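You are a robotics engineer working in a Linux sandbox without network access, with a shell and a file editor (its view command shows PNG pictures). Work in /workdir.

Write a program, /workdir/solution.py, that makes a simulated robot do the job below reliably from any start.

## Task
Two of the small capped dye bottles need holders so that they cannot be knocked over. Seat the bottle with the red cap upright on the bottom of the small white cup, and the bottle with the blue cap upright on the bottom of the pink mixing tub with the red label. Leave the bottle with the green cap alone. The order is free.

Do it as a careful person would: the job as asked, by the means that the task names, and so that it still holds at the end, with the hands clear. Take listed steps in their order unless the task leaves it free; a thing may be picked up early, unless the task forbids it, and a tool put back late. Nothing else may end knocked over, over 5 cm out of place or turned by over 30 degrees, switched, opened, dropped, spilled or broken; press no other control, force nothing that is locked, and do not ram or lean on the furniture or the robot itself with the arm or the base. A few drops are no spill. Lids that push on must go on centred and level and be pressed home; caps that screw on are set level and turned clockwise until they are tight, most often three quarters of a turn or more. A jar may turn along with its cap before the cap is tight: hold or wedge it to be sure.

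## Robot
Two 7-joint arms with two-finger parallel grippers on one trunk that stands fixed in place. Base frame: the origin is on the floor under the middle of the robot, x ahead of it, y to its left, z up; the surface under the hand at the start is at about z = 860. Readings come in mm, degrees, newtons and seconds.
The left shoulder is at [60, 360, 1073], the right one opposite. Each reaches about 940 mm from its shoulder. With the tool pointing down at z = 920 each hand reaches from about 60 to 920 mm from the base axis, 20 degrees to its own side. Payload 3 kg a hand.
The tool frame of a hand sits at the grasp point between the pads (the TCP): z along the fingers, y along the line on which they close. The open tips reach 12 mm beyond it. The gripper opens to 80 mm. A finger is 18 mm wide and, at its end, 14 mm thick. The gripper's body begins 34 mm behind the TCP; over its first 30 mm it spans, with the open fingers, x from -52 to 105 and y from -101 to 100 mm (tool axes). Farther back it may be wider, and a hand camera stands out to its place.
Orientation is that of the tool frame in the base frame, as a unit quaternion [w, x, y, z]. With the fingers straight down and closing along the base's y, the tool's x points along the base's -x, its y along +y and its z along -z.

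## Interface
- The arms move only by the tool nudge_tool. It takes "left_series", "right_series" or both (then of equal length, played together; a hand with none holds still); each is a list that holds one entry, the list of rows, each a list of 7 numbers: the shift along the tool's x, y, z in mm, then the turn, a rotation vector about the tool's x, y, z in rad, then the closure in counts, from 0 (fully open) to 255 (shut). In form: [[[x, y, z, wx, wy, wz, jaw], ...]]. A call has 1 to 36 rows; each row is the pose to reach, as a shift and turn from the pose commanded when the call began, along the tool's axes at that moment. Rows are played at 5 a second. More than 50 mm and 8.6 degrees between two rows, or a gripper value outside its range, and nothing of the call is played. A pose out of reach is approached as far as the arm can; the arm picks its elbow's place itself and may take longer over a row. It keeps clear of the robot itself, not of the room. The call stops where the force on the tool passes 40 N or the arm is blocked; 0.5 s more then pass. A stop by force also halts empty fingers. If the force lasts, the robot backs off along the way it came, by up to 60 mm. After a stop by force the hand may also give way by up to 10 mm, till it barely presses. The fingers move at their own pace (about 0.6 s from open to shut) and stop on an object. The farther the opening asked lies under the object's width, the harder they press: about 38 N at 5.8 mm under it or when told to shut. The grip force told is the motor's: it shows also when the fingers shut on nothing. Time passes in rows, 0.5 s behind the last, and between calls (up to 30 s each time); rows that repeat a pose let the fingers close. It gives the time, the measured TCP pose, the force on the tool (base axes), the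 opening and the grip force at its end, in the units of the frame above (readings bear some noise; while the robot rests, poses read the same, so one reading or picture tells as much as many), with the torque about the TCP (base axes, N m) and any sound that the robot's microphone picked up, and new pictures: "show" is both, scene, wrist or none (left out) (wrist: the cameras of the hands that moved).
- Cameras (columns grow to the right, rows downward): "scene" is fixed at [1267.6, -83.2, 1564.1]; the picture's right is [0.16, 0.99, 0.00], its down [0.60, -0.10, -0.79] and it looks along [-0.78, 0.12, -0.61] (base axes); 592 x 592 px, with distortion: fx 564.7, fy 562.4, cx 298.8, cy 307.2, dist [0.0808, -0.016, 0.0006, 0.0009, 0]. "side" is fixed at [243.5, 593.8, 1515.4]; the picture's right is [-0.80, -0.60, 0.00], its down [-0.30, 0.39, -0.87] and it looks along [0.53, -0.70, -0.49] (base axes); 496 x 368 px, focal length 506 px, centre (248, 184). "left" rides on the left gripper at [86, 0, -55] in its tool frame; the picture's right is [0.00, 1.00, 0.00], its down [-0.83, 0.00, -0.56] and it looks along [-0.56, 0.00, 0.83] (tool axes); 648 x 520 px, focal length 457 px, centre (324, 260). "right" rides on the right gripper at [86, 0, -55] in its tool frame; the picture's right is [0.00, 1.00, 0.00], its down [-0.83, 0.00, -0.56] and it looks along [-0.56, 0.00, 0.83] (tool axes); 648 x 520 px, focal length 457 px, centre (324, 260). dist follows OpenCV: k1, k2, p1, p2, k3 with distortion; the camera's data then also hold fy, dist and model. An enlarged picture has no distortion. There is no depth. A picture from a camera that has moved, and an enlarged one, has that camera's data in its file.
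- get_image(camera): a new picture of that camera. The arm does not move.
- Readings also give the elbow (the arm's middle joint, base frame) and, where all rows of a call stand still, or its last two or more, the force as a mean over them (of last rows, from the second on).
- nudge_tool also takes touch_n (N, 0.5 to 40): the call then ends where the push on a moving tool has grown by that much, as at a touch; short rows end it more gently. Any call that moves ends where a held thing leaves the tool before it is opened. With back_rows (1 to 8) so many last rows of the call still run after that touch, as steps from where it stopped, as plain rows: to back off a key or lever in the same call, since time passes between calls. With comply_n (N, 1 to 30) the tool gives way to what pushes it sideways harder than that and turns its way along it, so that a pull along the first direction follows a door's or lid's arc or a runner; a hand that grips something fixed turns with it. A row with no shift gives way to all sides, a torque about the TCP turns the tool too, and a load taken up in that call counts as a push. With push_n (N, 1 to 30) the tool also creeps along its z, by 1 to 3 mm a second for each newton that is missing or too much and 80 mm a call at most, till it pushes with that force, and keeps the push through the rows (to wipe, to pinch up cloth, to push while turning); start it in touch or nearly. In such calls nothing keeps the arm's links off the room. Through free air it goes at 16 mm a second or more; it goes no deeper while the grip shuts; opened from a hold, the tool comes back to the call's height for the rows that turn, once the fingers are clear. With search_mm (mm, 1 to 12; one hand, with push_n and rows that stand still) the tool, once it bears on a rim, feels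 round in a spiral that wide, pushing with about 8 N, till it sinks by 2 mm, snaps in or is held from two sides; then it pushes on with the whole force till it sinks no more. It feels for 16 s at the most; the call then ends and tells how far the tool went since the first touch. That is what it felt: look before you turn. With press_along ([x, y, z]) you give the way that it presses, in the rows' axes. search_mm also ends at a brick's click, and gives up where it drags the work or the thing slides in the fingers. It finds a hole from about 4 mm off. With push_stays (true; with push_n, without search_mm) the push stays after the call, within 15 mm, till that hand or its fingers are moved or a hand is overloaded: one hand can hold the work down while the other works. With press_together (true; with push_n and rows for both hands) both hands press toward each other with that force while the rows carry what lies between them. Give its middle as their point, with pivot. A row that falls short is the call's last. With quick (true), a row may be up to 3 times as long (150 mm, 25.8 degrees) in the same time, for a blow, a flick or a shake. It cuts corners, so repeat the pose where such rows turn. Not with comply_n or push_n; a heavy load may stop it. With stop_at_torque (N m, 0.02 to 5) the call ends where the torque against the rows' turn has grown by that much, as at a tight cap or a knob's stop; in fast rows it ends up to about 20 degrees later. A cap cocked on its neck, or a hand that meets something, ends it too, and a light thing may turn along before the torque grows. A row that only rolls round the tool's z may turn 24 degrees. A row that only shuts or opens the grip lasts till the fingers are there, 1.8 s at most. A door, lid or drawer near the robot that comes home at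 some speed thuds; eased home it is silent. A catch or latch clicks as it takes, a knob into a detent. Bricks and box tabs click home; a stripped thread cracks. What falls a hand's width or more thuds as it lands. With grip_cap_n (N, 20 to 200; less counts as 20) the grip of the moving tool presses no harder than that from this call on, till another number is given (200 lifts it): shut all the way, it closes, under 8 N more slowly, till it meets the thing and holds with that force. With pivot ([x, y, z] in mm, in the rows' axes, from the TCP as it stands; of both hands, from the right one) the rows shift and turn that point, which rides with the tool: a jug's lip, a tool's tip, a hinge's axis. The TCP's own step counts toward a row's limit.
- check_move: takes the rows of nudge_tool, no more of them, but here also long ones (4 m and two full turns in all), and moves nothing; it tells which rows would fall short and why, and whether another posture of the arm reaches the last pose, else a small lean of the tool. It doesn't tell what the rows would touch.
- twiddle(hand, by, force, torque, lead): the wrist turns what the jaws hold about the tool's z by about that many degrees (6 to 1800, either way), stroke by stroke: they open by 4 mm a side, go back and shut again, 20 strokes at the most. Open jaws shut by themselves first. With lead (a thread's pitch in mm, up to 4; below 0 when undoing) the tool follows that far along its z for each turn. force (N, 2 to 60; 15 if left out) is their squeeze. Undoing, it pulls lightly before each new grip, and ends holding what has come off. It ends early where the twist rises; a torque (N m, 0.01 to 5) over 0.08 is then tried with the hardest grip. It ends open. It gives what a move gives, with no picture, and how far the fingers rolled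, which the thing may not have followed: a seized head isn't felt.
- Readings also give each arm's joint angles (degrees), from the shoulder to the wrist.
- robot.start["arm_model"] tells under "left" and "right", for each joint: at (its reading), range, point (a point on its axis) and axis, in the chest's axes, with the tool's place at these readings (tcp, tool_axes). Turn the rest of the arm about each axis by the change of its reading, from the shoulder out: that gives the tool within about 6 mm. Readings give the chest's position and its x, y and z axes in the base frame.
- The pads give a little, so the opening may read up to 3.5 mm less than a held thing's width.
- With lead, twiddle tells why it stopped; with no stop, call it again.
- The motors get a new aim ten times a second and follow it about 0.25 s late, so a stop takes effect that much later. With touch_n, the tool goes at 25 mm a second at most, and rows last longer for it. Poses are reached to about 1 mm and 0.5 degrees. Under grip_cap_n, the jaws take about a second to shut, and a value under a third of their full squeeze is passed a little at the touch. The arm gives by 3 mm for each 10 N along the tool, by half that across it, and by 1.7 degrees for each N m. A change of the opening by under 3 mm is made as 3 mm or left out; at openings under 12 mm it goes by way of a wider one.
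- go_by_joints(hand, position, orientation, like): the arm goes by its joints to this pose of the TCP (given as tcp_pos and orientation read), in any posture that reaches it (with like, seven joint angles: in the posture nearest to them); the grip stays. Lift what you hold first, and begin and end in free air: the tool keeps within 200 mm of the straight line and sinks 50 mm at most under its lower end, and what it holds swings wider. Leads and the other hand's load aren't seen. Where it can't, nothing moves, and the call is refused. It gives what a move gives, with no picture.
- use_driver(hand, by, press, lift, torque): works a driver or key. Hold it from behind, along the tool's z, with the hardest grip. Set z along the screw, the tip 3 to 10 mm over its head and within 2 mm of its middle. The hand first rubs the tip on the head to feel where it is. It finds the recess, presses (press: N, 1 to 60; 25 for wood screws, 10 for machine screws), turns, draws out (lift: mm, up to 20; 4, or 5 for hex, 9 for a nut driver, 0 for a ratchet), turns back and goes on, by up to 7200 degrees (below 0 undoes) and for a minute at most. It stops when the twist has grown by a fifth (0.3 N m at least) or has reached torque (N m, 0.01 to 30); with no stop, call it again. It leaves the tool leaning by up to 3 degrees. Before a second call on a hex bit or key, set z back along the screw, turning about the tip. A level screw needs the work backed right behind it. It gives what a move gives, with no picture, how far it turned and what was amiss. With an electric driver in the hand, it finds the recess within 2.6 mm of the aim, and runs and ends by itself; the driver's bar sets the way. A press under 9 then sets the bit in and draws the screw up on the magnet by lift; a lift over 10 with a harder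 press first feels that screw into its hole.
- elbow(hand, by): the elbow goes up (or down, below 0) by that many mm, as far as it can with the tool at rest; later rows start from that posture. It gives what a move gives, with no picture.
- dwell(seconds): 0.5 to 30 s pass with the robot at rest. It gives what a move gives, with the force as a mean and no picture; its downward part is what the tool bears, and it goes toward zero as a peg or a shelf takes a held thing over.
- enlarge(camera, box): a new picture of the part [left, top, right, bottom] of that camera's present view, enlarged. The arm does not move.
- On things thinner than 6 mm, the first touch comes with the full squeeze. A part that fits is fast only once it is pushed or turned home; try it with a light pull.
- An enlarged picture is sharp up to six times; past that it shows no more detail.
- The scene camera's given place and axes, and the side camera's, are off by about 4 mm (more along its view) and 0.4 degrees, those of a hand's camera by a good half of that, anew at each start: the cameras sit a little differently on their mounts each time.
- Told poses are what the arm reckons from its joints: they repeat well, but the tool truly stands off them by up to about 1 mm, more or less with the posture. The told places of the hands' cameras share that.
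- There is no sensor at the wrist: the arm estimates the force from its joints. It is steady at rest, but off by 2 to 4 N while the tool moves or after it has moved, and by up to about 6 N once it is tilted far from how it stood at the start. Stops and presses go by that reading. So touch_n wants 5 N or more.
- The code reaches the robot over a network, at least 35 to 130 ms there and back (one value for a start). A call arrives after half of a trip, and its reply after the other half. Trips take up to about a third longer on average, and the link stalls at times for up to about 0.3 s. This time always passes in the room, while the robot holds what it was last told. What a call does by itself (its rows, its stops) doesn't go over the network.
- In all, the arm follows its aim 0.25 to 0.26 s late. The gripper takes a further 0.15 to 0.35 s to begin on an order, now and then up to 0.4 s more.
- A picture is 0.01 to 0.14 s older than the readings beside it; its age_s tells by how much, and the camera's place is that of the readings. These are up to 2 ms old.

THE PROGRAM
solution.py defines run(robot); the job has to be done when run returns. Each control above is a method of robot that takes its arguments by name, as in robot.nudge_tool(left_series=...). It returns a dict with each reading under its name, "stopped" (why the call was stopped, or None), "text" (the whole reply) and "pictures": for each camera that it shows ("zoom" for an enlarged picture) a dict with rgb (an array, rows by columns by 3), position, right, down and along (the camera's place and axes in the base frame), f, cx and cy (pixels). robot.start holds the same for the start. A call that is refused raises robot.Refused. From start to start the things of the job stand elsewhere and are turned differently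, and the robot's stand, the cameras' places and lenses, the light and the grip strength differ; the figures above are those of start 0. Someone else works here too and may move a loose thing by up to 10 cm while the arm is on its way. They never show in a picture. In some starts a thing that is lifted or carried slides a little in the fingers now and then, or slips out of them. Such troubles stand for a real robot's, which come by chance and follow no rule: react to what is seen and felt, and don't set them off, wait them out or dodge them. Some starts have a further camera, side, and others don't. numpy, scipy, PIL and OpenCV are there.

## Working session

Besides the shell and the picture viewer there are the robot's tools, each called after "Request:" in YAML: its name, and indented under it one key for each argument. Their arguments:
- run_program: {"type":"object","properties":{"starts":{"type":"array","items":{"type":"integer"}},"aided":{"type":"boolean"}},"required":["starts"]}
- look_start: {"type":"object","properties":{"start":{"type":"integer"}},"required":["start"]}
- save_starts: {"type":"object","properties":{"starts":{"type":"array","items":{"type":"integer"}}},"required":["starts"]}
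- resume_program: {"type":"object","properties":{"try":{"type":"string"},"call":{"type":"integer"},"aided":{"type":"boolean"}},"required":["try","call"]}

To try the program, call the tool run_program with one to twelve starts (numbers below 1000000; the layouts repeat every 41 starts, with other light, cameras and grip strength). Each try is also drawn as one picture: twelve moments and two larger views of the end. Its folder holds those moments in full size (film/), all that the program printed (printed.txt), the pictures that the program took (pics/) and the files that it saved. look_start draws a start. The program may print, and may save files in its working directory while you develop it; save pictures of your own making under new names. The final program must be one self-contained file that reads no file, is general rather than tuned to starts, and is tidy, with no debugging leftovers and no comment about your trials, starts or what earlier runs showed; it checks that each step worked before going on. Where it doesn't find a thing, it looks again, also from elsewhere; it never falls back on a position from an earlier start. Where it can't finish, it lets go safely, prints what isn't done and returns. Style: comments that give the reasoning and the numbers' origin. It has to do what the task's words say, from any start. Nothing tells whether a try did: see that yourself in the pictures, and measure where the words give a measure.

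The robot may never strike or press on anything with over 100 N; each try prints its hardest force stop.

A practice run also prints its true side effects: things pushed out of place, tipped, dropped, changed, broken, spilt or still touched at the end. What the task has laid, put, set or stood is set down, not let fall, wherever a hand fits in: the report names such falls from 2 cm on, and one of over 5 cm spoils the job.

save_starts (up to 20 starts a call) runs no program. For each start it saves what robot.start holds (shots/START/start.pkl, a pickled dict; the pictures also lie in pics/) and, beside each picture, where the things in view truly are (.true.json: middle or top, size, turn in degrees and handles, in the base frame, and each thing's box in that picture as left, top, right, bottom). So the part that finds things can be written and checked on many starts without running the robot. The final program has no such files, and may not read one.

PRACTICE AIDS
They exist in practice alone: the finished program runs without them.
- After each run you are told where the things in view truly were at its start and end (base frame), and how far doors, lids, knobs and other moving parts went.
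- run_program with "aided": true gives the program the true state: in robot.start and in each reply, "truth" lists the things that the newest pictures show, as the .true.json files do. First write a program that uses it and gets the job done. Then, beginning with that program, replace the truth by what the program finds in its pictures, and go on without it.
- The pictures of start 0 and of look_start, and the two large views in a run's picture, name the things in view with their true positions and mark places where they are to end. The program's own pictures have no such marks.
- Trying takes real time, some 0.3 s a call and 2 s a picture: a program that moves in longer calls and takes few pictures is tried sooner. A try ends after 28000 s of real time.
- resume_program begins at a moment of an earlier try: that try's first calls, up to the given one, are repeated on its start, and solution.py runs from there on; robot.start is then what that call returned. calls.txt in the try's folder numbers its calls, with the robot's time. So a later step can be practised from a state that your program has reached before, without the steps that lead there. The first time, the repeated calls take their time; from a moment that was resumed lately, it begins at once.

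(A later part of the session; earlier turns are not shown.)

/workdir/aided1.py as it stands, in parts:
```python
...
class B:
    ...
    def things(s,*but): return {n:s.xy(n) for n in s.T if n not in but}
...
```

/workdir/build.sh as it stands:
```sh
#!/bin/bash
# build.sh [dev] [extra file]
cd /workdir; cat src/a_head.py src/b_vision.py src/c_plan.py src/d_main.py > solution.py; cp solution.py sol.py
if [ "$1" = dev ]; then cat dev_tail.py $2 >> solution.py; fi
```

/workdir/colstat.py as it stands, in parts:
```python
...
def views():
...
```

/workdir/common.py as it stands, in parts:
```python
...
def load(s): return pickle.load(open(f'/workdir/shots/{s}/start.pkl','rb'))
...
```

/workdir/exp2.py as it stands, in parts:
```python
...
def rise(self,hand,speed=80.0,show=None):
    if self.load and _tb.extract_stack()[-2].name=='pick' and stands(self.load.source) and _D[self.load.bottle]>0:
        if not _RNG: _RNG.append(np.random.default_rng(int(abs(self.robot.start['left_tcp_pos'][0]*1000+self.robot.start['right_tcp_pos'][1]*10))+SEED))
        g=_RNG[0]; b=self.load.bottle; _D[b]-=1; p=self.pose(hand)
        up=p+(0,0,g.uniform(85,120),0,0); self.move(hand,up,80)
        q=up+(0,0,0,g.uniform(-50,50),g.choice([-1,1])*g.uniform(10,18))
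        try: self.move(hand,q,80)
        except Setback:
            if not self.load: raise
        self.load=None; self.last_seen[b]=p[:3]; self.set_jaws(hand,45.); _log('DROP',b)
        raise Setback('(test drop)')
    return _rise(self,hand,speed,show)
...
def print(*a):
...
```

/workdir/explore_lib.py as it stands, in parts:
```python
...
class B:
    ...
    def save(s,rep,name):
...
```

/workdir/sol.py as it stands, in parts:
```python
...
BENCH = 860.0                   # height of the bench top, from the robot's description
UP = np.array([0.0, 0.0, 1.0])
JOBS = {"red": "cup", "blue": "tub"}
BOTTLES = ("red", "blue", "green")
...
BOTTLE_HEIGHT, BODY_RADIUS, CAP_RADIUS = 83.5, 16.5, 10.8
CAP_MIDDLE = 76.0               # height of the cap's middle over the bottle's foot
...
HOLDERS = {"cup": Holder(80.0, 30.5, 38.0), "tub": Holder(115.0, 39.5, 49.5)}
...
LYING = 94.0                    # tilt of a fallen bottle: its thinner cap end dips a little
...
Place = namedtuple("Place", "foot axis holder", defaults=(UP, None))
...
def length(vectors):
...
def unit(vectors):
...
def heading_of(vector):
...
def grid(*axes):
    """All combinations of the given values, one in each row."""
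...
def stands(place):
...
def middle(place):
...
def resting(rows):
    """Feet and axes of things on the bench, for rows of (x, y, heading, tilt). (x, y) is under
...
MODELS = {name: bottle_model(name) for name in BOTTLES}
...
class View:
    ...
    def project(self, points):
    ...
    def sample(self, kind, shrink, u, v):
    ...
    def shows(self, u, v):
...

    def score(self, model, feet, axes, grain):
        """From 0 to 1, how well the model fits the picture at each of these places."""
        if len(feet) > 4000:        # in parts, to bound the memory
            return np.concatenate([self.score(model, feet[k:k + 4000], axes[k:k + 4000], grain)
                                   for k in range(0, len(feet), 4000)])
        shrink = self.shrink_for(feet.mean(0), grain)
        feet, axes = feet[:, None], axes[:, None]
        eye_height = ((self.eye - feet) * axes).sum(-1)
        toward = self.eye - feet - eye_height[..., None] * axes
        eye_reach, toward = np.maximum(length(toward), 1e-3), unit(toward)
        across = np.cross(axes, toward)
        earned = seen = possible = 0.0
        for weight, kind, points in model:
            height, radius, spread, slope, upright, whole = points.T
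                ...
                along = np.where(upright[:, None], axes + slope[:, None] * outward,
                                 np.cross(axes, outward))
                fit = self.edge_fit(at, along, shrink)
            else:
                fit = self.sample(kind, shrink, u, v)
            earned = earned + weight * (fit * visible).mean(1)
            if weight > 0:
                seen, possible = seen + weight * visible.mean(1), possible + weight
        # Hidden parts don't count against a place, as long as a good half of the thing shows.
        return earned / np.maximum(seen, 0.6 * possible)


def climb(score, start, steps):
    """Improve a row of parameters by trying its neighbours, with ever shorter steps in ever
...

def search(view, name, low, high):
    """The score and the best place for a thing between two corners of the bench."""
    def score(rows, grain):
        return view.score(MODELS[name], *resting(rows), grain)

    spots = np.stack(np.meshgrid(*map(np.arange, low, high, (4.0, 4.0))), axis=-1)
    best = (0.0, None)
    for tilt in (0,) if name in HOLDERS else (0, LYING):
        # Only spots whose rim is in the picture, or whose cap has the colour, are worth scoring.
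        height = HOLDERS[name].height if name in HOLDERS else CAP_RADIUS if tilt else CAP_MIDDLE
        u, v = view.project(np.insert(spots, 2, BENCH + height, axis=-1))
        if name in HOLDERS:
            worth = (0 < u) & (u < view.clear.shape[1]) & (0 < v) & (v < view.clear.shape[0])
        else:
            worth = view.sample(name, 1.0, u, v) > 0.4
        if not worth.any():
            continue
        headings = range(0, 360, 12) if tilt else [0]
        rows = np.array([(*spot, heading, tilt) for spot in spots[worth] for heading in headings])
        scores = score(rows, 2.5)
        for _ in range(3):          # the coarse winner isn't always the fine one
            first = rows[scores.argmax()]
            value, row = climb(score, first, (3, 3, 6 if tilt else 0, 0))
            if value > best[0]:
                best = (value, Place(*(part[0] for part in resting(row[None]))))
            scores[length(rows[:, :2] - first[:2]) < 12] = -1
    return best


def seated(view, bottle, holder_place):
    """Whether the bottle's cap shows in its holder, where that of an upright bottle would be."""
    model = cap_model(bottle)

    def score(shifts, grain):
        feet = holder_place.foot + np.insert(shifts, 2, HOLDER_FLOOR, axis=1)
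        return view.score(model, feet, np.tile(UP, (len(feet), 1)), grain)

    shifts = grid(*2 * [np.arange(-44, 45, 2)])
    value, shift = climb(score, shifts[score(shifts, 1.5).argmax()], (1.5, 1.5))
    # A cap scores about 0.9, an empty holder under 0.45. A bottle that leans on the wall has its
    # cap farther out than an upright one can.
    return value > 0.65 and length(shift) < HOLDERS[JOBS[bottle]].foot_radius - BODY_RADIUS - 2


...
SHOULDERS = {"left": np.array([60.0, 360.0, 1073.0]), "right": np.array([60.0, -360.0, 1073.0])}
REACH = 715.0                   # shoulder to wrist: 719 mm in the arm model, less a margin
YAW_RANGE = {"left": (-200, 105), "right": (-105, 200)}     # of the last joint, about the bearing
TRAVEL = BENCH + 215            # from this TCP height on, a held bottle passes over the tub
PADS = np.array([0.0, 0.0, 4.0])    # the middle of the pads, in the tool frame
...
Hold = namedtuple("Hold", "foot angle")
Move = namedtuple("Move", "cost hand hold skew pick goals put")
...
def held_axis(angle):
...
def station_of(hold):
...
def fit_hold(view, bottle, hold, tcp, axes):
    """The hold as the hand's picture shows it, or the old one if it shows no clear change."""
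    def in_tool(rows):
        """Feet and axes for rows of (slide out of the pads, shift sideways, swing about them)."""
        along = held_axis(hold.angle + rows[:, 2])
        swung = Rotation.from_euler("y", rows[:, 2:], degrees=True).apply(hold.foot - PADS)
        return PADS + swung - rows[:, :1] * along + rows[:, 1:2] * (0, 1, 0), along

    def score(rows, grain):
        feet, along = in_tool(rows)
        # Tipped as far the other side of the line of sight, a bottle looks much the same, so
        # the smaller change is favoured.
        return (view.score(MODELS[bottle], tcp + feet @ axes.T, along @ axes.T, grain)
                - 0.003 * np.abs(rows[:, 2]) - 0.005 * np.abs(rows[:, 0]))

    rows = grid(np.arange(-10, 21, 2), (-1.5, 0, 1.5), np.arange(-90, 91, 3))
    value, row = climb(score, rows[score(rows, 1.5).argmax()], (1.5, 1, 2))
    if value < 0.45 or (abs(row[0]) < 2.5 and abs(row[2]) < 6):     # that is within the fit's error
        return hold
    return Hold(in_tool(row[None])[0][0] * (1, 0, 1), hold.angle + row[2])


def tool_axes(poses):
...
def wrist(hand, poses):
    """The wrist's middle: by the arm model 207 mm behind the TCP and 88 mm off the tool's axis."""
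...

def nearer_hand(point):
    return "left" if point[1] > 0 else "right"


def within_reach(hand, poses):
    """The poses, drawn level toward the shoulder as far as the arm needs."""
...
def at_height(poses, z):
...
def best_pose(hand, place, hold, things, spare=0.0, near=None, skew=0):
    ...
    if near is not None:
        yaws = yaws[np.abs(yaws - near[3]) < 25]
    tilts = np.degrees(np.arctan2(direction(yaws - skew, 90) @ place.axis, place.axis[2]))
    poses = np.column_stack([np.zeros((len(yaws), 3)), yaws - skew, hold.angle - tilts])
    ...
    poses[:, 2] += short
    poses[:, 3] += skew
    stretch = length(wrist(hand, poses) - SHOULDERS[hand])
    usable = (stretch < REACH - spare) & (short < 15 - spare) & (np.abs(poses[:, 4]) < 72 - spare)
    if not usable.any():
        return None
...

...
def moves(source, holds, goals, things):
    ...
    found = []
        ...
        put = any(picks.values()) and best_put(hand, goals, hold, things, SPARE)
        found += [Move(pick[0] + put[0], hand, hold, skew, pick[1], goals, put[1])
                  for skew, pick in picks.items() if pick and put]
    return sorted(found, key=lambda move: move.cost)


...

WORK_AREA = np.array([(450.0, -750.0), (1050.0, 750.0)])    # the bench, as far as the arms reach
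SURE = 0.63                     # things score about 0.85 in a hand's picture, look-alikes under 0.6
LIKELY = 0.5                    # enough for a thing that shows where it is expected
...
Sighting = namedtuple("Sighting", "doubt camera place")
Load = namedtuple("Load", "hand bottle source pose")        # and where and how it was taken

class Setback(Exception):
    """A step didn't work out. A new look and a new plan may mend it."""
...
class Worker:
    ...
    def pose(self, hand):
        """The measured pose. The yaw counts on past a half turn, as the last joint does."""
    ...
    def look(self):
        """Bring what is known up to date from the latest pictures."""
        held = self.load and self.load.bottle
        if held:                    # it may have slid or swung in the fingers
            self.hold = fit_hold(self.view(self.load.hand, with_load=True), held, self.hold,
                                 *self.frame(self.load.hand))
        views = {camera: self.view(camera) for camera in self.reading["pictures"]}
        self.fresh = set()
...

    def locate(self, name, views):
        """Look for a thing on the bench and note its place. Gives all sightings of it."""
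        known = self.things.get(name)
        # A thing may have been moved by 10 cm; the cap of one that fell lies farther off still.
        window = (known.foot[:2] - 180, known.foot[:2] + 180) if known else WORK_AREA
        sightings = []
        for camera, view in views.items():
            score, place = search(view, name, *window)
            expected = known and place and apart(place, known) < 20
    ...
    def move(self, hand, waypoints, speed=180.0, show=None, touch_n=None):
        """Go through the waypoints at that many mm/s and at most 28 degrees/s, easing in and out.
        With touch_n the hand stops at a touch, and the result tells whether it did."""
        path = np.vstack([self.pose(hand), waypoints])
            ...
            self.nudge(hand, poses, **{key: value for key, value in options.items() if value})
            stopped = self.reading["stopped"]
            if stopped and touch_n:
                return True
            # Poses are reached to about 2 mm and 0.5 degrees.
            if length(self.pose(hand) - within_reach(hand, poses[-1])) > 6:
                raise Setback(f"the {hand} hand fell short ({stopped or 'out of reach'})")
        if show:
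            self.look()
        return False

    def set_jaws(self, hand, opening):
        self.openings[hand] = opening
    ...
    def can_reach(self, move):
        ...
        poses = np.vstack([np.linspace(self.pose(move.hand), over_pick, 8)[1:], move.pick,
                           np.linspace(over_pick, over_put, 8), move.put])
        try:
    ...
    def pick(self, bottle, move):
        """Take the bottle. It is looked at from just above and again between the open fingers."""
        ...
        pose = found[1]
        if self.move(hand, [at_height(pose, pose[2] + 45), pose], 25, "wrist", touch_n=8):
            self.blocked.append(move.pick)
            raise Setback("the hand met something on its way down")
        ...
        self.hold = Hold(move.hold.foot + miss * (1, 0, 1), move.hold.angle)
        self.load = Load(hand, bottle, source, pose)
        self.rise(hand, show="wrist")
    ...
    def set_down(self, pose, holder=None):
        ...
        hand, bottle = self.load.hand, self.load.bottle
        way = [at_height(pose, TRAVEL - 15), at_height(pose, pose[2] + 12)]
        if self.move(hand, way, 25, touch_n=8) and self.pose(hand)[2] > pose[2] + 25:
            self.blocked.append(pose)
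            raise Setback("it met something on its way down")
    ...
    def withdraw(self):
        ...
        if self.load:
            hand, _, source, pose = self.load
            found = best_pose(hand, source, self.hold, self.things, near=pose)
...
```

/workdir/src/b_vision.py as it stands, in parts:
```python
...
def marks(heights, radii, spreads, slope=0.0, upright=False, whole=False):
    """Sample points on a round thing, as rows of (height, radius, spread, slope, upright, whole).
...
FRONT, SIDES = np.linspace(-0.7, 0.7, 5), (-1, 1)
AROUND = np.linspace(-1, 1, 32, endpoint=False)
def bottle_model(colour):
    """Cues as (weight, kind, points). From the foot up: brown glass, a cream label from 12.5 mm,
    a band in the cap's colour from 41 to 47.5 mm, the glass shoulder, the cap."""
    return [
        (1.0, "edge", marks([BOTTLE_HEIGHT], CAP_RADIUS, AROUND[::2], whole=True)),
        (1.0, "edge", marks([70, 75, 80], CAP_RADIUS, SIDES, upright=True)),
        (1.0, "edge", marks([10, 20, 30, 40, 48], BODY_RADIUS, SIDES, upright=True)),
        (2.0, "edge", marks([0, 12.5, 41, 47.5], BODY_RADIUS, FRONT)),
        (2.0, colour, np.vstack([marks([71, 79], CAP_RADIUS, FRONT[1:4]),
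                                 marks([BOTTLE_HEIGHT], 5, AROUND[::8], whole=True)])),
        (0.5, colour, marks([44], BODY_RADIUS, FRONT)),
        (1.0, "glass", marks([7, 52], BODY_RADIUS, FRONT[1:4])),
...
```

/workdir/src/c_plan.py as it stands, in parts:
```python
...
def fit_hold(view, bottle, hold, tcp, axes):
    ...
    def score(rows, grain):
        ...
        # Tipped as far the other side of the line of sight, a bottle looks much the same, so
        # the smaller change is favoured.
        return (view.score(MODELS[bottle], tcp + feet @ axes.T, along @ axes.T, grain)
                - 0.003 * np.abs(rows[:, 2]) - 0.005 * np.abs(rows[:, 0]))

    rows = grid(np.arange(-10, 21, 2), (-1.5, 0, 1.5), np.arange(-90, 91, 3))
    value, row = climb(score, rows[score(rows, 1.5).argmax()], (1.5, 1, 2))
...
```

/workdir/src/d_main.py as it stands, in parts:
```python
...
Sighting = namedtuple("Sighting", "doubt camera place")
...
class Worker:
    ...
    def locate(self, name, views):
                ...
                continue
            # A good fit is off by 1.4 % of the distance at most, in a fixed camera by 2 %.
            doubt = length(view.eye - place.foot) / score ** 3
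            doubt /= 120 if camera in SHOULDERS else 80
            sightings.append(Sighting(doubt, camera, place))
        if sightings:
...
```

```bash
cd /workdir && python - <<'EOF'
p='src/a_head.py'; s=open(p).read()
s=s.replace('''UP = np.array([0.0, 0.0, 1.0])
''','''WORK_AREA = ((450.0, -750.0), (1050.0, 750.0))      # corners of the bench, as far as arms reach
UP = np.array([0.0, 0.0, 1.0])
''')
open(p,'w').write(s)

p='src/b_vision.py'; s=open(p).read()
s=s.replace('''    def score(self, model, feet, axes, grain):
        """From 0 to 1, how well the model fits the picture at each of these places."""
        if len(feet) > 4000:        # in parts, to bound the memory
            return np.concatenate([self.score(model, feet[k:k + 4000], axes[k:k + 4000], grain)
                                   for k in range(0, len(feet), 4000)])
''','''    def score(self, model, feet, axes, grain, shown=0.6):
        """From 0 to 1, how well the model fits the picture at each of these places. Hidden parts
        don't count against a place, as long as that share of the thing is shown."""
        if len(feet) > 4000:        # in parts, to bound the memory
            parts = [slice(k, k + 4000) for k in range(0, len(feet), 4000)]
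            return np.concatenate([self.score(model, feet[part], axes[part], grain, shown)
                                   for part in parts])
''')
s=s.replace('''        # Hidden parts don't count against a place, as long as a good half of the thing shows.
        return earned / np.maximum(seen, 0.6 * possible)''','''        return earned / np.maximum(seen, shown * possible)''')
old=s[s.index('def search('):s.index('def seated(')]
new='''def search(view, name, known):
    """The score and the best place for a thing, round its known place or else on all the bench."""
    def score(rows, grain, shown=0.6):
        return view.score(MODELS[name], *resting(rows), grain, shown)

    def strict(rows, grain):
        """A cap at the picture's edge would fit any bottle that lies out of sight behind it."""
        return score(rows, grain, 0.6 if name in HOLDERS else 0.85)

    steps = {0: (3, 3, 0, 0), LYING: (3, 3, 6, 0)}
    found, (low, high) = [], WORK_AREA
    if known:
        tilt = 0 if stands(known) else LYING
        x, y, _ = known.foot + CAP_MIDDLE * known.axis
        found.append(climb(score, (x, y, heading_of(known.axis), tilt), steps[tilt]))
        # It may have been moved by 10 cm; the cap of a bottle that fell lies farther off still.
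        low, high = known.foot[:2] - 180, known.foot[:2] + 180
    spots = np.stack(np.meshgrid(*map(np.arange, low, high, (4.0, 4.0))), axis=-1)
    for tilt in (0,) if name in HOLDERS else (0, LYING):
        # Only spots whose rim is in the picture, or whose cap has the colour, are worth scoring.
        height = HOLDERS[name].height if name in HOLDERS else CAP_RADIUS if tilt else CAP_MIDDLE
        u, v = view.project(np.insert(spots, 2, BENCH + height, axis=-1))
        if name in HOLDERS:
            worth = (0 < u) & (u < view.clear.shape[1]) & (0 < v) & (v < view.clear.shape[0])
        else:
            worth = view.sample(name, 1.0, u, v) > 0.4
        if not worth.any():
            continue
        headings = range(0, 360, 12) if tilt else [0]
        rows = np.array([(*spot, heading, tilt) for spot in spots[worth] for heading in headings])
        scores, feet = strict(rows, 2.5), resting(rows)[0]
        for _ in range(3):          # the coarse winner isn't always the fine one
            first = scores.argmax()
            found.append(climb(strict, rows[first], steps[tilt]))
            scores[length(feet - feet[first]) < (30 if tilt else 12)] = -1
    if not found:
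        return 0.0, None
    value, row = max(found, key=lambda entry: entry[0])
    return value, Place(*(part[0] for part in resting(row[None])))


'''
s=s.replace(old,new)
open(p,'w').write(s)

p='src/c_plan.py'; s=open(p).read()
s=s.replace('''    """The hold as the hand's picture shows it, or the old one if it shows no clear change."""''','''    """The hold as the hand's picture shows it, given the one at the grasp; None if unclear."""''')
s=s.replace('''    rows = grid(np.arange(-10, 21, 2), (-1.5, 0, 1.5), np.arange(-90, 91, 3))
    value, row = climb(score, rows[score(rows, 1.5).argmax()], (1.5, 1, 2))
    if value < 0.45 or (abs(row[0]) < 2.5 and abs(row[2]) < 6):     # that is within the fit's error
        return hold
    return Hold(in_tool(row[None])[0][0] * (1, 0, 1), hold.angle + row[2])''','''    rows = grid(np.arange(-10, 21, 2), (-1.5, 0, 1.5), np.arange(-90, 91, 3))
    value, row = climb(score, rows[score(rows, 1.5).argmax()], (1.5, 1, 2))
    if value < 0.45:
        return None
    row[np.abs(row) < (2.5, np.inf, 7)] = 0     # within the fit's error; the jaws centre it
    return Hold(in_tool(row[None])[0][0], hold.angle + row[2])''')
s=s.replace('''def nearer_hand(point):''','''def wrist_pitch(hand, poses):
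    """About how far joint 6 turns the fingers down from the forearm's line, with the elbow up.
    By the arm model the links are 327 and 393 mm long, and that line is 12 degrees off its link."""
    arm, along = wrist(hand, poses) - SHOULDERS[hand], tool_axes(poses)[..., 2]
    stretch = np.minimum(length(arm), REACH)
    at_wrist = np.arccos((393 ** 2 + stretch ** 2 - 327 ** 2) / (2 * 393 * stretch))
    forearm = np.degrees(np.arccos(unit(arm)[..., 2]) + at_wrist) + 12
    outward = (along[..., :2] * unit(arm[..., :2])).sum(-1)
    return 180 - np.degrees(np.arctan2(outward, -along[..., 2])) - forearm


def nearer_hand(point):''')
s=s.replace('''    stretch = length(wrist(hand, poses) - SHOULDERS[hand])
    usable = (stretch < REACH - spare) & (short < 15 - spare) & (np.abs(poses[:, 4]) < 72 - spare)
''','''    usable = ((length(wrist(hand, poses) - SHOULDERS[hand]) < REACH - spare)
              & (wrist_pitch(hand, poses) > LEAST_PITCH + spare / 2)
              & (short < 15 - spare) & (np.abs(poses[:, 4]) < 72 - spare))
''')
s=s.replace('''TRAVEL = BENCH''','''LEAST_PITCH = -30.0             # joint 6 ends at -33
TRAVEL = BENCH''')
s=s.replace('''        found += [Move(pick[0] + put[0], hand, hold, skew, pick[1], goals, put[1])
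''','''        # A lying bottle's weight twists the pads, the more the farther from its middle they are.
        twist = 0 if stands(source) else 0.35 * abs(station_of(hold) - 35)
        found += [Move(pick[0] + put[0] + twist, hand, hold, skew, pick[1], goals, put[1])
''')
open(p,'w').write(s)

p='src/d_main.py'; s=open(p).read()
s=s.replace('''WORK_AREA = np.array([(450.0, -750.0), (1050.0, 750.0)])    # the bench, as far as the arms reach
''','')
s=s.replace('''Load = namedtuple("Load", "hand bottle source pose")        # and where and how it was taken''','''Load = namedtuple("Load", "hand bottle source pose hold")   # the last three as at the grasp''')
s=s.replace('''        held = self.load and self.load.bottle
        if held:                    # it may have slid or swung in the fingers
            self.hold = fit_hold(self.view(self.load.hand, with_load=True), held, self.hold,
                                 *self.frame(self.load.hand))
''','''        held = self.load and self.load.bottle
        if held:                    # it may have slid or swung in the fingers
            view, frame = self.view(self.load.hand, with_load=True), self.frame(self.load.hand)
            self.hold = fit_hold(view, held, self.load.hold, *frame) or self.hold
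''')
s=s.replace('''        known = self.things.get(name)
        # A thing may have been moved by 10 cm; the cap of one that fell lies farther off still.
        window = (known.foot[:2] - 180, known.foot[:2] + 180) if known else WORK_AREA
        sightings = []
        for camera, view in views.items():
            score, place = search(view, name, *window)''','''        known, sightings = self.things.get(name), []
        for camera, view in views.items():
            score, place = search(view, name, known)''')
s=s.replace('''        With touch_n the hand stops at a touch, and the result tells whether it did."""''','''        With touch_n the hand may stop short, at a touch; the result tells whether it did."""''')
s=s.replace('''            stopped = self.reading["stopped"]
            if stopped and touch_n:
                return True
            # Poses are reached to about 2 mm and 0.5 degrees.
            if length(self.pose(hand) - within_reach(hand, poses[-1])) > 6:
                raise Setback(f"the {hand} hand fell short ({stopped or 'out of reach'})")
''','''            # Poses are reached to about 2 mm and 0.5 degrees.
            short = length(self.pose(hand) - within_reach(hand, poses[-1])) > 6
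            stopped = self.reading["stopped"]
            if touch_n and (stopped or short):
                return True
            if short:
                raise Setback(f"the {hand} hand fell short ({stopped or 'out of reach'})")
''')
s=s.replace('''    def set_jaws(self''','''    def descend(self, hand, pose, show=None):
        """Line up over the pose and go straight down to it. Tells whether something was in the way.
        The force reading is noisy, so a touch counts only when a second try gets no farther."""
        for _ in range(4):
            height = self.pose(hand)[2]
            way = [at_height(pose, max(height - 15, pose[2])), pose]
            if not self.move(hand, way, 25, show, touch_n=8):
                return False
            if self.pose(hand)[2] > height - 4:
                break
        return True

    def set_jaws(self''')
s=s.replace('''        if self.move(hand, [at_height(pose, pose[2] + 45), pose], 25, "wrist", touch_n=8):
''','''        if self.descend(hand, pose, show="wrist"):
''')
s=s.replace("Load(hand, bottle, source, pose)","Load(hand, bottle, source, pose, self.hold)")
s=s.replace('''        way = [at_height(pose, TRAVEL - 15), at_height(pose, pose[2] + 12)]
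        if self.move(hand, way, 25, touch_n=8) and self.pose(hand)[2] > pose[2] + 25:
''','''        if self.descend(hand, at_height(pose, pose[2] + 12)) and self.pose(hand)[2] > pose[2] + 20:
''')
s=s.replace("hand, _, source, pose = self.load","hand, _, source, pose, _ = self.load")
s=s.replace('''np.linspace(over_pick, over_put, 8), move.put])''','''np.linspace(over_pick, over_put, 8), move.put - (0, 0, 6, 0, 0)])''')
open(p,'w').write(s)
EOF
./build.sh dev exp2.py; awk 'length>100{print FILENAME":"FNR": "length}' src/*.py
cat > replay.py <<'EOF'
import sys,glob,pickle,numpy as np,time,cv2
cv2.setNumThreads(1)
from sol import *
from multiprocessing import Pool
def one(d):
    w=Worker.__new__(Worker); w.things={};w.doubts={};w.first_seen={};w.last_seen={};w.seated=set();w.load=None; out=[];E=[];H=[]
    for f in sorted(glob.glob(d+'/r*.pkl')):
        r=pickle.load(open(f,'rb')); w.reading=r; w.mounts=r['mounts']; T=r['all']
        if r['stopped']:
            if r['load'] or 'left the tool' in r['stopped']: w.things={k:v for k,v in w.things.items() if k not in JOBS}; w.load=None
            continue
        if r['load']:
            if not w.load: w.hold=Hold(*r['hold']); w.load=Load(*r['load'],None,None,w.hold)
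            w.things.pop(r['load'][1],None)
        else: w.load=None
        old=dict(w.things); w.look(); now={x['name'] for x in r.get('truth',[])}
        for n,p in w.things.items():
            if n in T and T[n]['name'] in now and old.get(n) is not p:
                e=np.linalg.norm(middle(p)[:2]-T[n]['centre'][:2]); E.append((e,w.doubts[n]))
                if e>w.doubts[n]+2: out.append(f"{f[5:-4]} {n} e{e:.1f}/{w.doubts[n]:.1f} {'' if stands(p) else 'lying'}")
        if w.load and T[w.load.bottle]['name'] in now:
            tcp,ax=w.frame(w.load.hand); a=held_axis(w.hold.angle); t=T[w.load.bottle]
            e=np.linalg.norm(tcp+ax@(w.hold.foot+42.5*a)-t['centre']); H.append(e)
            if e>5: out.append(f"{f[5:-4]} hold e{e:.1f} st {station_of(w.load.hold):.0f}->{station_of(w.hold):.0f} ang {w.load.hold.angle:.0f}->{w.hold.angle:.0f}")
    return out,E,H
if __name__=='__main__':
    D=[d for p in sys.argv[1:] for d in sorted(glob.glob(f'runs/{p}*'))]
    with Pool(2) as P: R=P.map(one,D,1)
    for o,_,_ in R:
        for l in o: print(l)
    E=np.array([e for r in R for e in r[1]]); H=np.array([e for r in R for e in r[2]])
    print(len(E),np.percentile(E[:,0],[50,90,99,100]).round(1),len(H),np.percentile(H,[50,90,99,100]).round(1))
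EOF
time python replay.py 011 012; python evall.py 200
```

```text
012_start49/r015 green e62.7/5.1 
012_start50/r040 hold e5.5 st 72->72 ang 55->55
012_start51/r022 hold e5.5 st 25->25 ang 114->114
012_start51/r023 hold e6.0 st 25->25 ang 114->114
012_start52/r005 blue e10.1/6.3 
012_start52/r008 blue e8.8/6.5 
012_start52/r011 blue e10.0/6.7 
012_start52/r026 cup e18.5/10.1 
012_start52/r028 hold e11.5 st 72->64 ang -65->-65
012_start54/r017 blue e6.3/3.6 lying
012_start54/r019 hold e7.9 st 25->25 ang 104->104
012_start54/r020 hold e8.9 st 25->25 ang 104->104
012_start56/r006 blue e18.9/7.7 
617 [ 1.4  3.6 14.9 62.7] 107 [ 1.4  4.   8.8 11.5]
stand 131 few 0 tmax 6.6
lay 60 few 2 tmax 4.4
NONE 9 few 9 tmax 1.6
44 (array([723.,  20.]), -87, 25)
60 (array([715., -80.]), -170, 19)
84 (array([ 588., -141.]), 144, 27)
87 (array([692.,  95.]), 102, 29)
121 (array([872., -89.]), -73, 141)
128 (array([ 744., -522.]), 71, 23)
160 (array([927., -39.]), 32, 138)
174 (array([ 566., -119.]), 120, 22)
181 (array([902., -59.]), 32, 144)
real	3m7.873s
user	6m5.502s
sys	0m3.998s
```

```bash
cd /workdir && grep -A1 " r15 " runs/012_start49/log.txt | cut -c1-200; cat > showr.py <<'EOF'
import sys,pickle,numpy as np,cv2
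from PIL import Image
from sol import *
ims=[]
for a in sys.argv[1:]:
    f,name=a.split(':'); r=pickle.load(open(f'runs/{f}.pkl','rb'))
    w=Worker.__new__(Worker); w.reading=r; w.mounts=r['mounts']; w.load=None
    if r['load']: w.hold=Hold(*r['hold']); w.load=Load(*r['load'],None,None,w.hold)
    c=[c for c in r['pictures'] if c in SHOULDERS][0]; v=w.view(c); im=r['pictures'][c]['rgb'].copy()
    t=r['all'][name]; k=Place(np.r_[t['centre'][:2],860.])
    s,p=search(v,name,k); print(a,round(s,2),p and p.foot.round(),p and p.axis.round(2),t['centre'],t['tilt'])
    for q,col in((p,(0,255,0)),(k,(255,255,0))):
        if q is None: continue
        for h in np.linspace(0,83,8):
            u,x=v.project(q.foot+h*q.axis); cv2.circle(im,(int(u),int(x)),3,col,-1)
    ims.append(cv2.resize(im,(486,390)))
Image.fromarray(np.hstack(ims)).save('view/t.png')
EOF
python showr.py 012_start49/r015:green 012_start52/r026:cup 012_start56/r006:blue
```

```text
  86.2 n28 r15 pick right [707, -530, 941, -65, 0] w40.0 F-0.1 
      look 0.4s blue e0.1/2, green e62.7/5 NEW[707, -530] seated ['red']
012_start49/r015:green 0.63 [ 707. -530.  860.] [0. 0. 1.] [700.0, -592.0, 902.0] 0
012_start52/r026:cup 0.63 [668.  31. 860.] [0. 0. 1.] [654.0, 36.0, 900.0] 0
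012_start56/r006:blue 0.75 [759. 140. 860.] [0. 0. 1.] [750.0, 156.0, 902.0] 0
```

View /workdir/view/t.png

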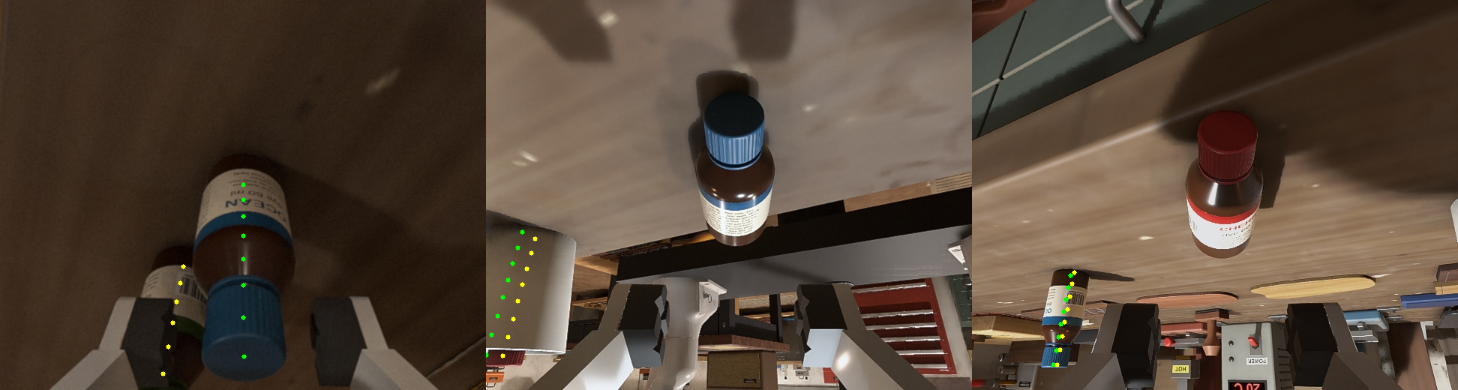

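```bash
cd /workdir && python - <<'EOF'
p='src/b_vision.py'; s=open(p).read()
s=s.replace('''the glass shoulder, the cap."""
    return [''','''the glass shoulder, the cap."""
    cap = np.vstack([marks([71, 79], CAP_RADIUS, FRONT[1:4]),
                     marks([BOTTLE_HEIGHT], 5, AROUND[::8], whole=True)])
    return [''')
s=s.replace('''        (2.0, colour, np.vstack([marks([71, 79], CAP_RADIUS, FRONT[1:4]),
                                 marks([BOTTLE_HEIGHT], 5, AROUND[::8], whole=True)])),
''','''        (2.0, colour, cap),
        *((-4.0, other, cap) for other in BOTTLES if other != colour),  # else they are all alike
''')
open(p,'w').write(s)
p='src/d_main.py'; s=open(p).read()
s=s.replace('''            # A good fit is off by 1.4 % of the distance at most, in a fixed camera by 2 %.
            doubt = length(view.eye - place.foot) / score ** 3
            doubt /= 120 if camera in SHOULDERS else 80
            sightings.append(Sighting(doubt, camera, place))''','''            # From above, a good fit is off by 1.4 % of the distance at most; at a slant by more.
            ray = view.eye - place.foot
            doubt = 0.014 * length(ray) / abs(unit(ray)[2]) * (0.85 / score) ** 3
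            sightings.append(Sighting(doubt, camera, place))''')
open(p,'w').write(s)
EOF
sed -i 's/^SEED=0/SEED=1/' exp2.py; ./build.sh dev exp2.py; awk 'length>100{print FILENAME":"FNR": "length}' src/*.py; time python replay.py 011 012
```

```text
011_start41/r001 tub e16.2/13.3 
012_start50/r040 hold e5.5 st 72->72 ang 55->55
012_start51/r022 hold e5.5 st 25->25 ang 114->114
012_start51/r023 hold e6.0 st 25->25 ang 114->114
012_start52/r028 hold e11.5 st 72->64 ang -65->-65
012_start54/r017 blue e6.5/4.4 lying
012_start54/r019 hold e7.9 st 25->25 ang 104->104
012_start54/r020 hold e8.9 st 25->25 ang 104->104
012_start55/r031 tub e14.0/10.8 
012_start55/r037 tub e13.9/11.5 
012_start55/r043 tub e13.9/10.9 
012_start55/r044 tub e13.9/11.0 
012_start55/r045 tub e13.9/10.8 
012_start55/r048 tub e13.6/11.5 
012_start55/r054 tub e14.0/11.1 
012_start55/r055 tub e14.0/11.0 
012_start55/r056 tub e14.0/10.9 
012_start55/r061 tub e14.0/11.5 
012_start55/r067 tub e14.0/11.1 
012_start55/r068 tub e14.0/11.1 
012_start55/r069 tub e14.0/11.3 
650 [ 1.5  5.2 14.3 16.4] 107 [ 1.4  4.   8.8 11.5]
real	3m20.843s
user	6m28.514s
sys	0m3.925s
```

```bash
cd /workdir && python - <<'EOF'
p='src/d_main.py'; s=open(p).read()
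s=s.replace('''            ray = view.eye - place.foot
            doubt = 0.014 * length(ray) / abs(unit(ray)[2]) * (0.85 / score) ** 3
            sightings.append(Sighting(doubt, camera, place))''','''            # The told place of a fixed camera adds its own error.
            ray = view.eye - place.foot
            doubt = 0.014 * length(ray) / abs(unit(ray)[2]) * (0.85 / score) ** 3
            sightings.append(Sighting(doubt + (0 if camera in SHOULDERS else 8), camera, place))''')
open(p,'w').write(s)
p='src/c_plan.py'; s=open(p).read()
s=s.replace('''        # the smaller change is favoured.
        return (view.score(MODELS[bottle], tcp + feet @ axes.T, along @ axes.T, grain)
                - 0.003 * np.abs(rows[:, 2]) - 0.005 * np.abs(rows[:, 0]))

    rows = grid(np.arange(-10, 21, 2),''','''        # the smaller change is favoured. Nor is it likely to have slid deeper into the hand.
        return (view.score(MODELS[bottle], tcp + feet @ axes.T, along @ axes.T, grain)
                - 0.003 * np.abs(rows[:, 2]) - np.maximum(0.005 * rows[:, 0], -0.02 * rows[:, 0]))

    rows = grid(np.arange(-6, 21, 2),''')
open(p,'w').write(s)
p='exp2.py'; s=open(p).read()
s=s.replace("g.uniform(10,18)","g.uniform(17,26)")
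open(p,'w').write(s)
EOF
./build.sh dev exp2.py; awk 'length>100{print FILENAME":"FNR": "length}' src/*.py; cat > seq.sh <<'EOF'
#!/bin/bash
for d in runs/$1_*; do echo "${d#*_}: $(grep "MOVE\|left the tool\|DROP\|Setback\|no reach" $d/log.txt | grep -v "test drop\|slipped out" | awk '/MOVE/{printf "| %s %s %s/%s%s ",substr($2,1,1),$3,$8,$10,($12!=0?"/"$12:"")} /left the tool/{printf "X(%s z%s) ",$4,$8} /DROP/{printf "D "} /Setback/{printf "S! "} /no reach/{printf "nr "}')"; done
EOF
chmod +x seq.sh; sed -i "s/    if kind!='seat': _bi.print.*/    pass/" dev_tail.py; ./build.sh dev exp2.py
```

```text
(no output)
```

Request:
run_program:
  starts: [57,58,59,60,61,62,63,64]
  aided: true

```text
start 57: the program ran to its end; ended at 234 s after 79 calls; force stops 0; side effects: none; picture: runs/014_start57/film.png
truly, at the start (base frame, mm): cherry dye bottle middle [850.0, 287.0, 902.0], turned 128.0 degrees; mixing cup middle [644.0, 405.0, 900.0], turned 180.0 degrees; ocean dye bottle middle [796.0, 200.0, 902.0], turned 124.0 degrees; stained mixing tub middle [778.0, -30.0, 918.0], turned -31.0 degrees; moss dye bottle middle [700.0, -193.0, 902.0], turned -90.0 degrees
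truly, at the end (base frame, mm): cherry dye bottle middle [643.0, 404.0, 906.0], turned -158.0 degrees; mixing cup middle [644.0, 405.0, 900.0], turned 180.0 degrees; ocean dye bottle middle [780.0, -34.0, 906.0], turned 77.0 degrees; stained mixing tub middle [778.0, -30.0, 918.0], turned -31.0 degrees
truly, parts that move: fret press ram slides from 0 (shut) to 22 (open) mm: 0 at the start, 0 to 0 on the way, 0 at the end; fret press sliding table slides from 0 (shut) to 130 (open) mm: 0 at the start, 0 to 0 on the way, 0 at the end; knobs drawer slides from 0 (shut) to 320 (open) mm: 0 at the start, 0 to 0 on the way, 0 at the end; frets drawer slides from 0 (shut) to 320 (open) mm: 0 at the start, 0 to 0 on the way, 0 at the end; branding press die slides from 0 (shut) to 22 (open) mm: 0 at the start, 0 to 0 on the way, 0 at the end; branding press switch turns from 0 (shut) to 44 (open) degrees: -0 at the start, -0 to -0 on the way, -0 at the end; bridges drawer slides from 0 (shut) to 320 (open) mm: 0 at the start, 0 to 0 on the way, 0 at the end; nuts drawer slides from 0 (shut) to 320 (open) mm: 0 at the start, 0 to 0 on the way, 0 at the end
Setback with the red bottle: it slipped out of the fingers.
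Setback with the blue bottle: it slipped out of the fingers.
Both bottles stand upright in their holders.

start 58: the program ran to its end; ended at 617 s after 191 calls; force stops 0; side effects: none; picture: runs/014_start58/film.png
truly, at the start (base frame, mm): cherry dye bottle middle [842.0, 93.0, 902.0], turned -117.0 degrees; mixing cup middle [700.0, 346.0, 900.0], turned 116.0 degrees; ocean dye bottle middle [684.0, 137.0, 902.0], turned 142.0 degrees; stained mixing tub middle [686.0, -86.0, 918.0], turned -98.0 degrees
truly, at the end (base frame, mm): cherry dye bottle middle [700.0, 346.0, 906.0], turned 175.0 degrees; mixing cup middle [700.0, 346.0, 900.0], turned 116.0 degrees; ocean dye bottle middle [682.0, -95.0, 906.0], turned 6.0 degrees; stained mixing tub middle [683.0, -95.0, 918.0], turned -97.0 degrees
truly, parts that move: frets drawer slides from 0 (shut) to 320 (open) mm: 0 at the start, 0 to 0 on the way, 0 at the end; branding press die slides from 0 (shut) to 22 (open) mm: 0 at the start, 0 to 0 on the way, 0 at the end; branding press sliding table slides from 0 (shut) to 140 (open) mm: 0 at the start, 0 to 0 on the way, 0 at the end; bridges drawer slides from 0 (shut) to 320 (open) mm: 0 at the start, 0 to 0 on the way, 0 at the end; knobs drawer slides from 0 (shut) to 320 (open) mm: 0 at the start, 0 to 0 on the way, 0 at the end
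Setback with the red bottle: it slipped out of the fingers.
Setback with the blue bottle: it slipped out of the fingers.
Setback with the blue bottle: it met something on its way down.
Setback with the blue bottle: it slipped out of the fingers.
Setback with the blue bottle: it slipped out of the fingers.
Setback with the blue bottle: it slipped out of the fingers.
Setback with the blue bottle: it slipped out of the fingers.
Setback with the blue bottle: it slipped out of the fingers.
Both bottles stand upright in their holders.

start 59: the program ran to its end; ended at 289 s after 94 calls; force stops 0; side effects: none; picture: runs/014_start59/film.png
truly, at the start (base frame, mm): cherry dye bottle middle [819.0, -119.0, 902.0], turned -38.0 degrees; mixing cup middle [759.0, 78.0, 900.0], turned -56.0 degrees; ocean dye bottle middle [649.0, -109.0, 902.0], turned -160.0 degrees; stained mixing tub middle [659.0, -366.0, 918.0], turned -85.0 degrees; moss dye bottle middle [700.0, -511.0, 902.0], turned -90.0 degrees
truly, at the end (base frame, mm): cherry dye bottle middle [759.0, 77.0, 906.0], turned 4.0 degrees; mixing cup middle [759.0, 78.0, 900.0], turned -56.0 degrees; ocean dye bottle middle [660.0, -365.0, 906.0], turned 163.0 degrees; stained mixing tub middle [659.0, -366.0, 918.0], turned -85.0 degrees
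truly, parts that move: frets drawer slides from 0 (shut) to 320 (open) mm: 0 at the start, 0 to 0 on the way, 0 at the end; bridges drawer slides from 0 (shut) to 320 (open) mm: 0 at the start, 0 to 0 on the way, 0 at the end; branding press die slides from 0 (shut) to 22 (open) mm: 0 at the start, 0 to 0 on the way, 0 at the end; branding press sliding table slides from 0 (shut) to 140 (open) mm: 0 at the start, 0 to 0 on the way, 0 at the end; branding press switch turns from 0 (shut) to 44 (open) degrees: -0 at the start, -0 to -0 on the way, -0 at the end; nuts drawer slides from 0 (shut) to 320 (open) mm: 0 at the start, 0 to 0 on the way, 0 at the end; knobs drawer slides from 0 (shut) to 320 (open) mm: 0 at the start, 0 to 0 on the way, 0 at the end; tuners drawer slides from 0 (shut) to 320 (open) mm: 0 at the start, 0 to 0 on the way, 0 at the end
Setback with the blue bottle: it slipped out of the fingers.
Setback with the blue bottle: it slipped out of the fingers.
Both bottles stand upright in their holders.

start 60: the program ran to its end; ended at 377 s after 119 calls; force stops 0; side effects: none; picture: runs/014_start60/film.png
truly, at the start (base frame, mm): cherry dye bottle middle [723.0, -146.0, 902.0], turned 156.0 degrees; mixing cup middle [794.0, 62.0, 900.0], turned -49.0 degrees; ocean dye bottle middle [821.0, -86.0, 902.0], turned -62.0 degrees; stained mixing tub middle [764.0, -262.0, 918.0], turned 67.0 degrees
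truly, at the end (base frame, mm): cherry dye bottle middle [796.0, 65.0, 906.0], turned -118.0 degrees; mixing cup middle [796.0, 64.0, 900.0], turned -49.0 degrees; ocean dye bottle middle [696.0, -258.0, 906.0], turned 169.0 degrees; stained mixing tub middle [695.0, -257.0, 918.0], turned 69.0 degrees
truly, parts that move: frets drawer slides from 0 (shut) to 320 (open) mm: 0 at the start, 0 to 0 on the way, 0 at the end; bridges drawer slides from 0 (shut) to 320 (open) mm: 0 at the start, 0 to 0 on the way, 0 at the end; tuners drawer slides from 0 (shut) to 320 (open) mm: 0 at the start, 0 to 0 on the way, 0 at the end; branding press switch turns from 0 (shut) to 44 (open) degrees: -0 at the start, -0 to -0 on the way, -0 at the end; branding press die slides from 0 (shut) to 22 (open) mm: 0 at the start, 0 to 0 on the way, 0 at the end; branding press sliding table slides from 0 (shut) to 140 (open) mm: 0 at the start, 0 to 0 on the way, 0 at the end
Both bottles stand upright in their holders.

start 61: the program ran to its end; ended at 518 s after 163 calls; force stops 0; side effects: none; picture: runs/014_start61/film.png
truly, at the start (base frame, mm): cherry dye bottle middle [768.0, 51.0, 902.0], turned -57.0 degrees; mixing cup middle [665.0, 213.0, 900.0], turned -173.0 degrees; ocean dye bottle middle [595.0, -279.0, 902.0], turned -41.0 degrees; stained mixing tub middle [731.0, -399.0, 918.0], turned 97.0 degrees
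truly, at the end (base frame, mm): cherry dye bottle middle [664.0, 213.0, 906.0], turned 16.0 degrees; mixing cup middle [665.0, 213.0, 900.0], turned -173.0 degrees; ocean dye bottle middle [731.0, -399.0, 906.0], turned -14.0 degrees; stained mixing tub middle [731.0, -399.0, 918.0], turned 97.0 degrees
truly, parts that move: frets drawer slides from 0 (shut) to 320 (open) mm: 0 at the start, 0 to 0 on the way, 0 at the end; bridges drawer slides from 0 (shut) to 320 (open) mm: 0 at the start, 0 to 0 on the way, 0 at the end; branding press die slides from 0 (shut) to 22 (open) mm: 0 at the start, 0 to 0 on the way, 0 at the end; branding press sliding table slides from 0 (shut) to 140 (open) mm: 0 at the start, 0 to 0 on the way, 0 at the end; knobs drawer slides from 0 (shut) to 320 (open) mm: 0 at the start, 0 to 0 on the way, 0 at the end; tuners drawer slides from 0 (shut) to 320 (open) mm: 0 at the start, 0 to 0 on the way, 0 at the end; plates drawer slides from 0 (shut) to 320 (open) mm: 0 at the start, 0 to 0 on the way, 0 at the end
Setback with the red bottle: it slipped out of the fingers.
Setback with the red bottle: it slipped out of the fingers.
Setback with the red bottle: there is no clear way to put it down.
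Setback with the red bottle: it slipped out of the fingers.
Setback with the blue bottle: it slipped out of the fingers.
Setback with the blue bottle: it slipped out of the fingers.
Both bottles stand upright in their holders.

start 62: the program ran to its end; ended at 433 s after 114 calls; force stops 0; side effects: dye cherry broken; picture: runs/014_start62/film.png
truly, at the start (base frame, mm): cherry dye bottle middle [619.0, -270.0, 902.0], turned -52.0 degrees; mixing cup middle [807.0, 77.0, 900.0], turned -54.0 degrees; ocean dye bottle middle [698.0, -333.0, 902.0], turned -80.0 degrees; stained mixing tub middle [830.0, -551.0, 918.0], turned -162.0 degrees; moss dye bottle middle [700.0, -601.0, 902.0], turned -90.0 degrees
truly, at the end (base frame, mm): cherry dye bottle middle [7354.0, -47452.0, -59960.0], turned -6.0 degrees; mixing cup middle [807.0, 77.0, 900.0], turned -54.0 degrees; ocean dye bottle middle [830.0, -553.0, 906.0], turned 161.0 degrees; stained mixing tub middle [830.0, -552.0, 918.0], turned -162.0 degrees
truly, parts that move: frets drawer slides from 0 (shut) to 320 (open) mm: 0 at the start, 0 to 0 on the way, 0 at the end; tuners drawer slides from 0 (shut) to 320 (open) mm: 0 at the start, 0 to 0 on the way, 0 at the end; bridges drawer slides from 0 (shut) to 320 (open) mm: 0 at the start, 0 to 0 on the way, 0 at the end; plates drawer slides from 0 (shut) to 320 (open) mm: 0 at the start, 0 to 0 on the way, 0 at the end
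Not done: the red bottle isn't in the cup; no camera shows it on the bench or upright in the cup.

start 63: the program ran to its end; ended at 686 s after 214 calls; force stops 0; side effects: none; picture: runs/014_start63/film.png
truly, at the start (base frame, mm): cherry dye bottle middle [626.0, 78.0, 902.0], turned 2.0 degrees; mixing cup middle [730.0, 488.0, 900.0], turned -177.0 degrees; ocean dye bottle middle [769.0, 38.0, 902.0], turned -166.0 degrees; stained mixing tub middle [758.0, -214.0, 918.0], turned -76.0 degrees; moss dye bottle middle [700.0, -337.0, 902.0], turned -90.0 degrees
truly, at the end (base frame, mm): cherry dye bottle middle [731.0, 489.0, 906.0], turned 25.0 degrees; mixing cup middle [730.0, 488.0, 900.0], turned -177.0 degrees; ocean dye bottle middle [757.0, -216.0, 906.0], turned 178.0 degrees; stained mixing tub middle [758.0, -214.0, 918.0], turned -76.0 degrees
truly, parts that move: frets drawer slides from 0 (shut) to 320 (open) mm: 0 at the start, 0 to 0 on the way, 0 at the end; bridges drawer slides from 0 (shut) to 320 (open) mm: 0 at the start, 0 to 0 on the way, 0 at the end; nuts drawer slides from 0 (shut) to 320 (open) mm: 0 at the start, 0 to 0 on the way, 0 at the end; knobs drawer slides from 0 (shut) to 320 (open) mm: 0 at the start, 0 to 0 on the way, 0 at the end
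Setback with the red bottle: it slipped out of the fingers.
Setback with the red bottle: there is no clear way to put it down.
Setback with the red bottle: there is no clear way to put it down.
Setback with the red bottle: there is no clear way to put it down.
Setback with the red bottle: there is no clear way to put it down.
Setback with the blue bottle: there is no clear way to put it down.
Setback with the blue bottle: it slipped out of the fingers.
Both bottles stand upright in their holders.

start 64: the program ran to its end; ended at 397 s after 129 calls; force stops 0; side effects: none; picture: runs/014_start64/film.png
truly, at the start (base frame, mm): cherry dye bottle middle [823.0, -243.0, 902.0], turned 81.0 degrees; mixing cup middle [631.0, -55.0, 900.0], turned -7.0 degrees; ocean dye bottle middle [653.0, -225.0, 902.0], turned 106.0 degrees; stained mixing tub middle [715.0, -350.0, 918.0], turned -42.0 degrees
truly, at the end (base frame, mm): cherry dye bottle middle [630.0, -55.0, 906.0], turned -121.0 degrees; mixing cup middle [631.0, -55.0, 900.0], turned -7.0 degrees; ocean dye bottle middle [670.0, -420.0, 906.0], turned 73.0 degrees; stained mixing tub middle [669.0, -420.0, 918.0], turned -43.0 degrees
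truly, parts that move: frets drawer slides from 0 (shut) to 320 (open) mm: 0 at the start, 0 to 0 on the way, 0 at the end; bridges drawer slides from 0 (shut) to 320 (open) mm: 0 at the start, 0 to 0 on the way, 0 at the end; nuts drawer slides from 0 (shut) to 320 (open) mm: 0 at the start, 0 to 0 on the way, 0 at the end; knobs drawer slides from 0 (shut) to 320 (open) mm: 0 at the start, 0 to 0 on the way, 0 at the end; plates drawer slides from 0 (shut) to 320 (open) mm: 0 at the start, 0 to 0 on the way, 0 at the end; tuners drawer slides from 0 (shut) to 320 (open) mm: 0 at the start, 0 to 0 on the way, 0 at the end
Setback with the red bottle: it slipped out of the fingers.
Setback with the red bottle: it slipped out of the fingers.
Setback with the red bottle: there is no clear way to put it down.
Setback with the blue bottle: it slipped out of the fingers.
Setback with the blue bottle: it slipped out of the fingers.
Both bottles stand upright in their holders.
```

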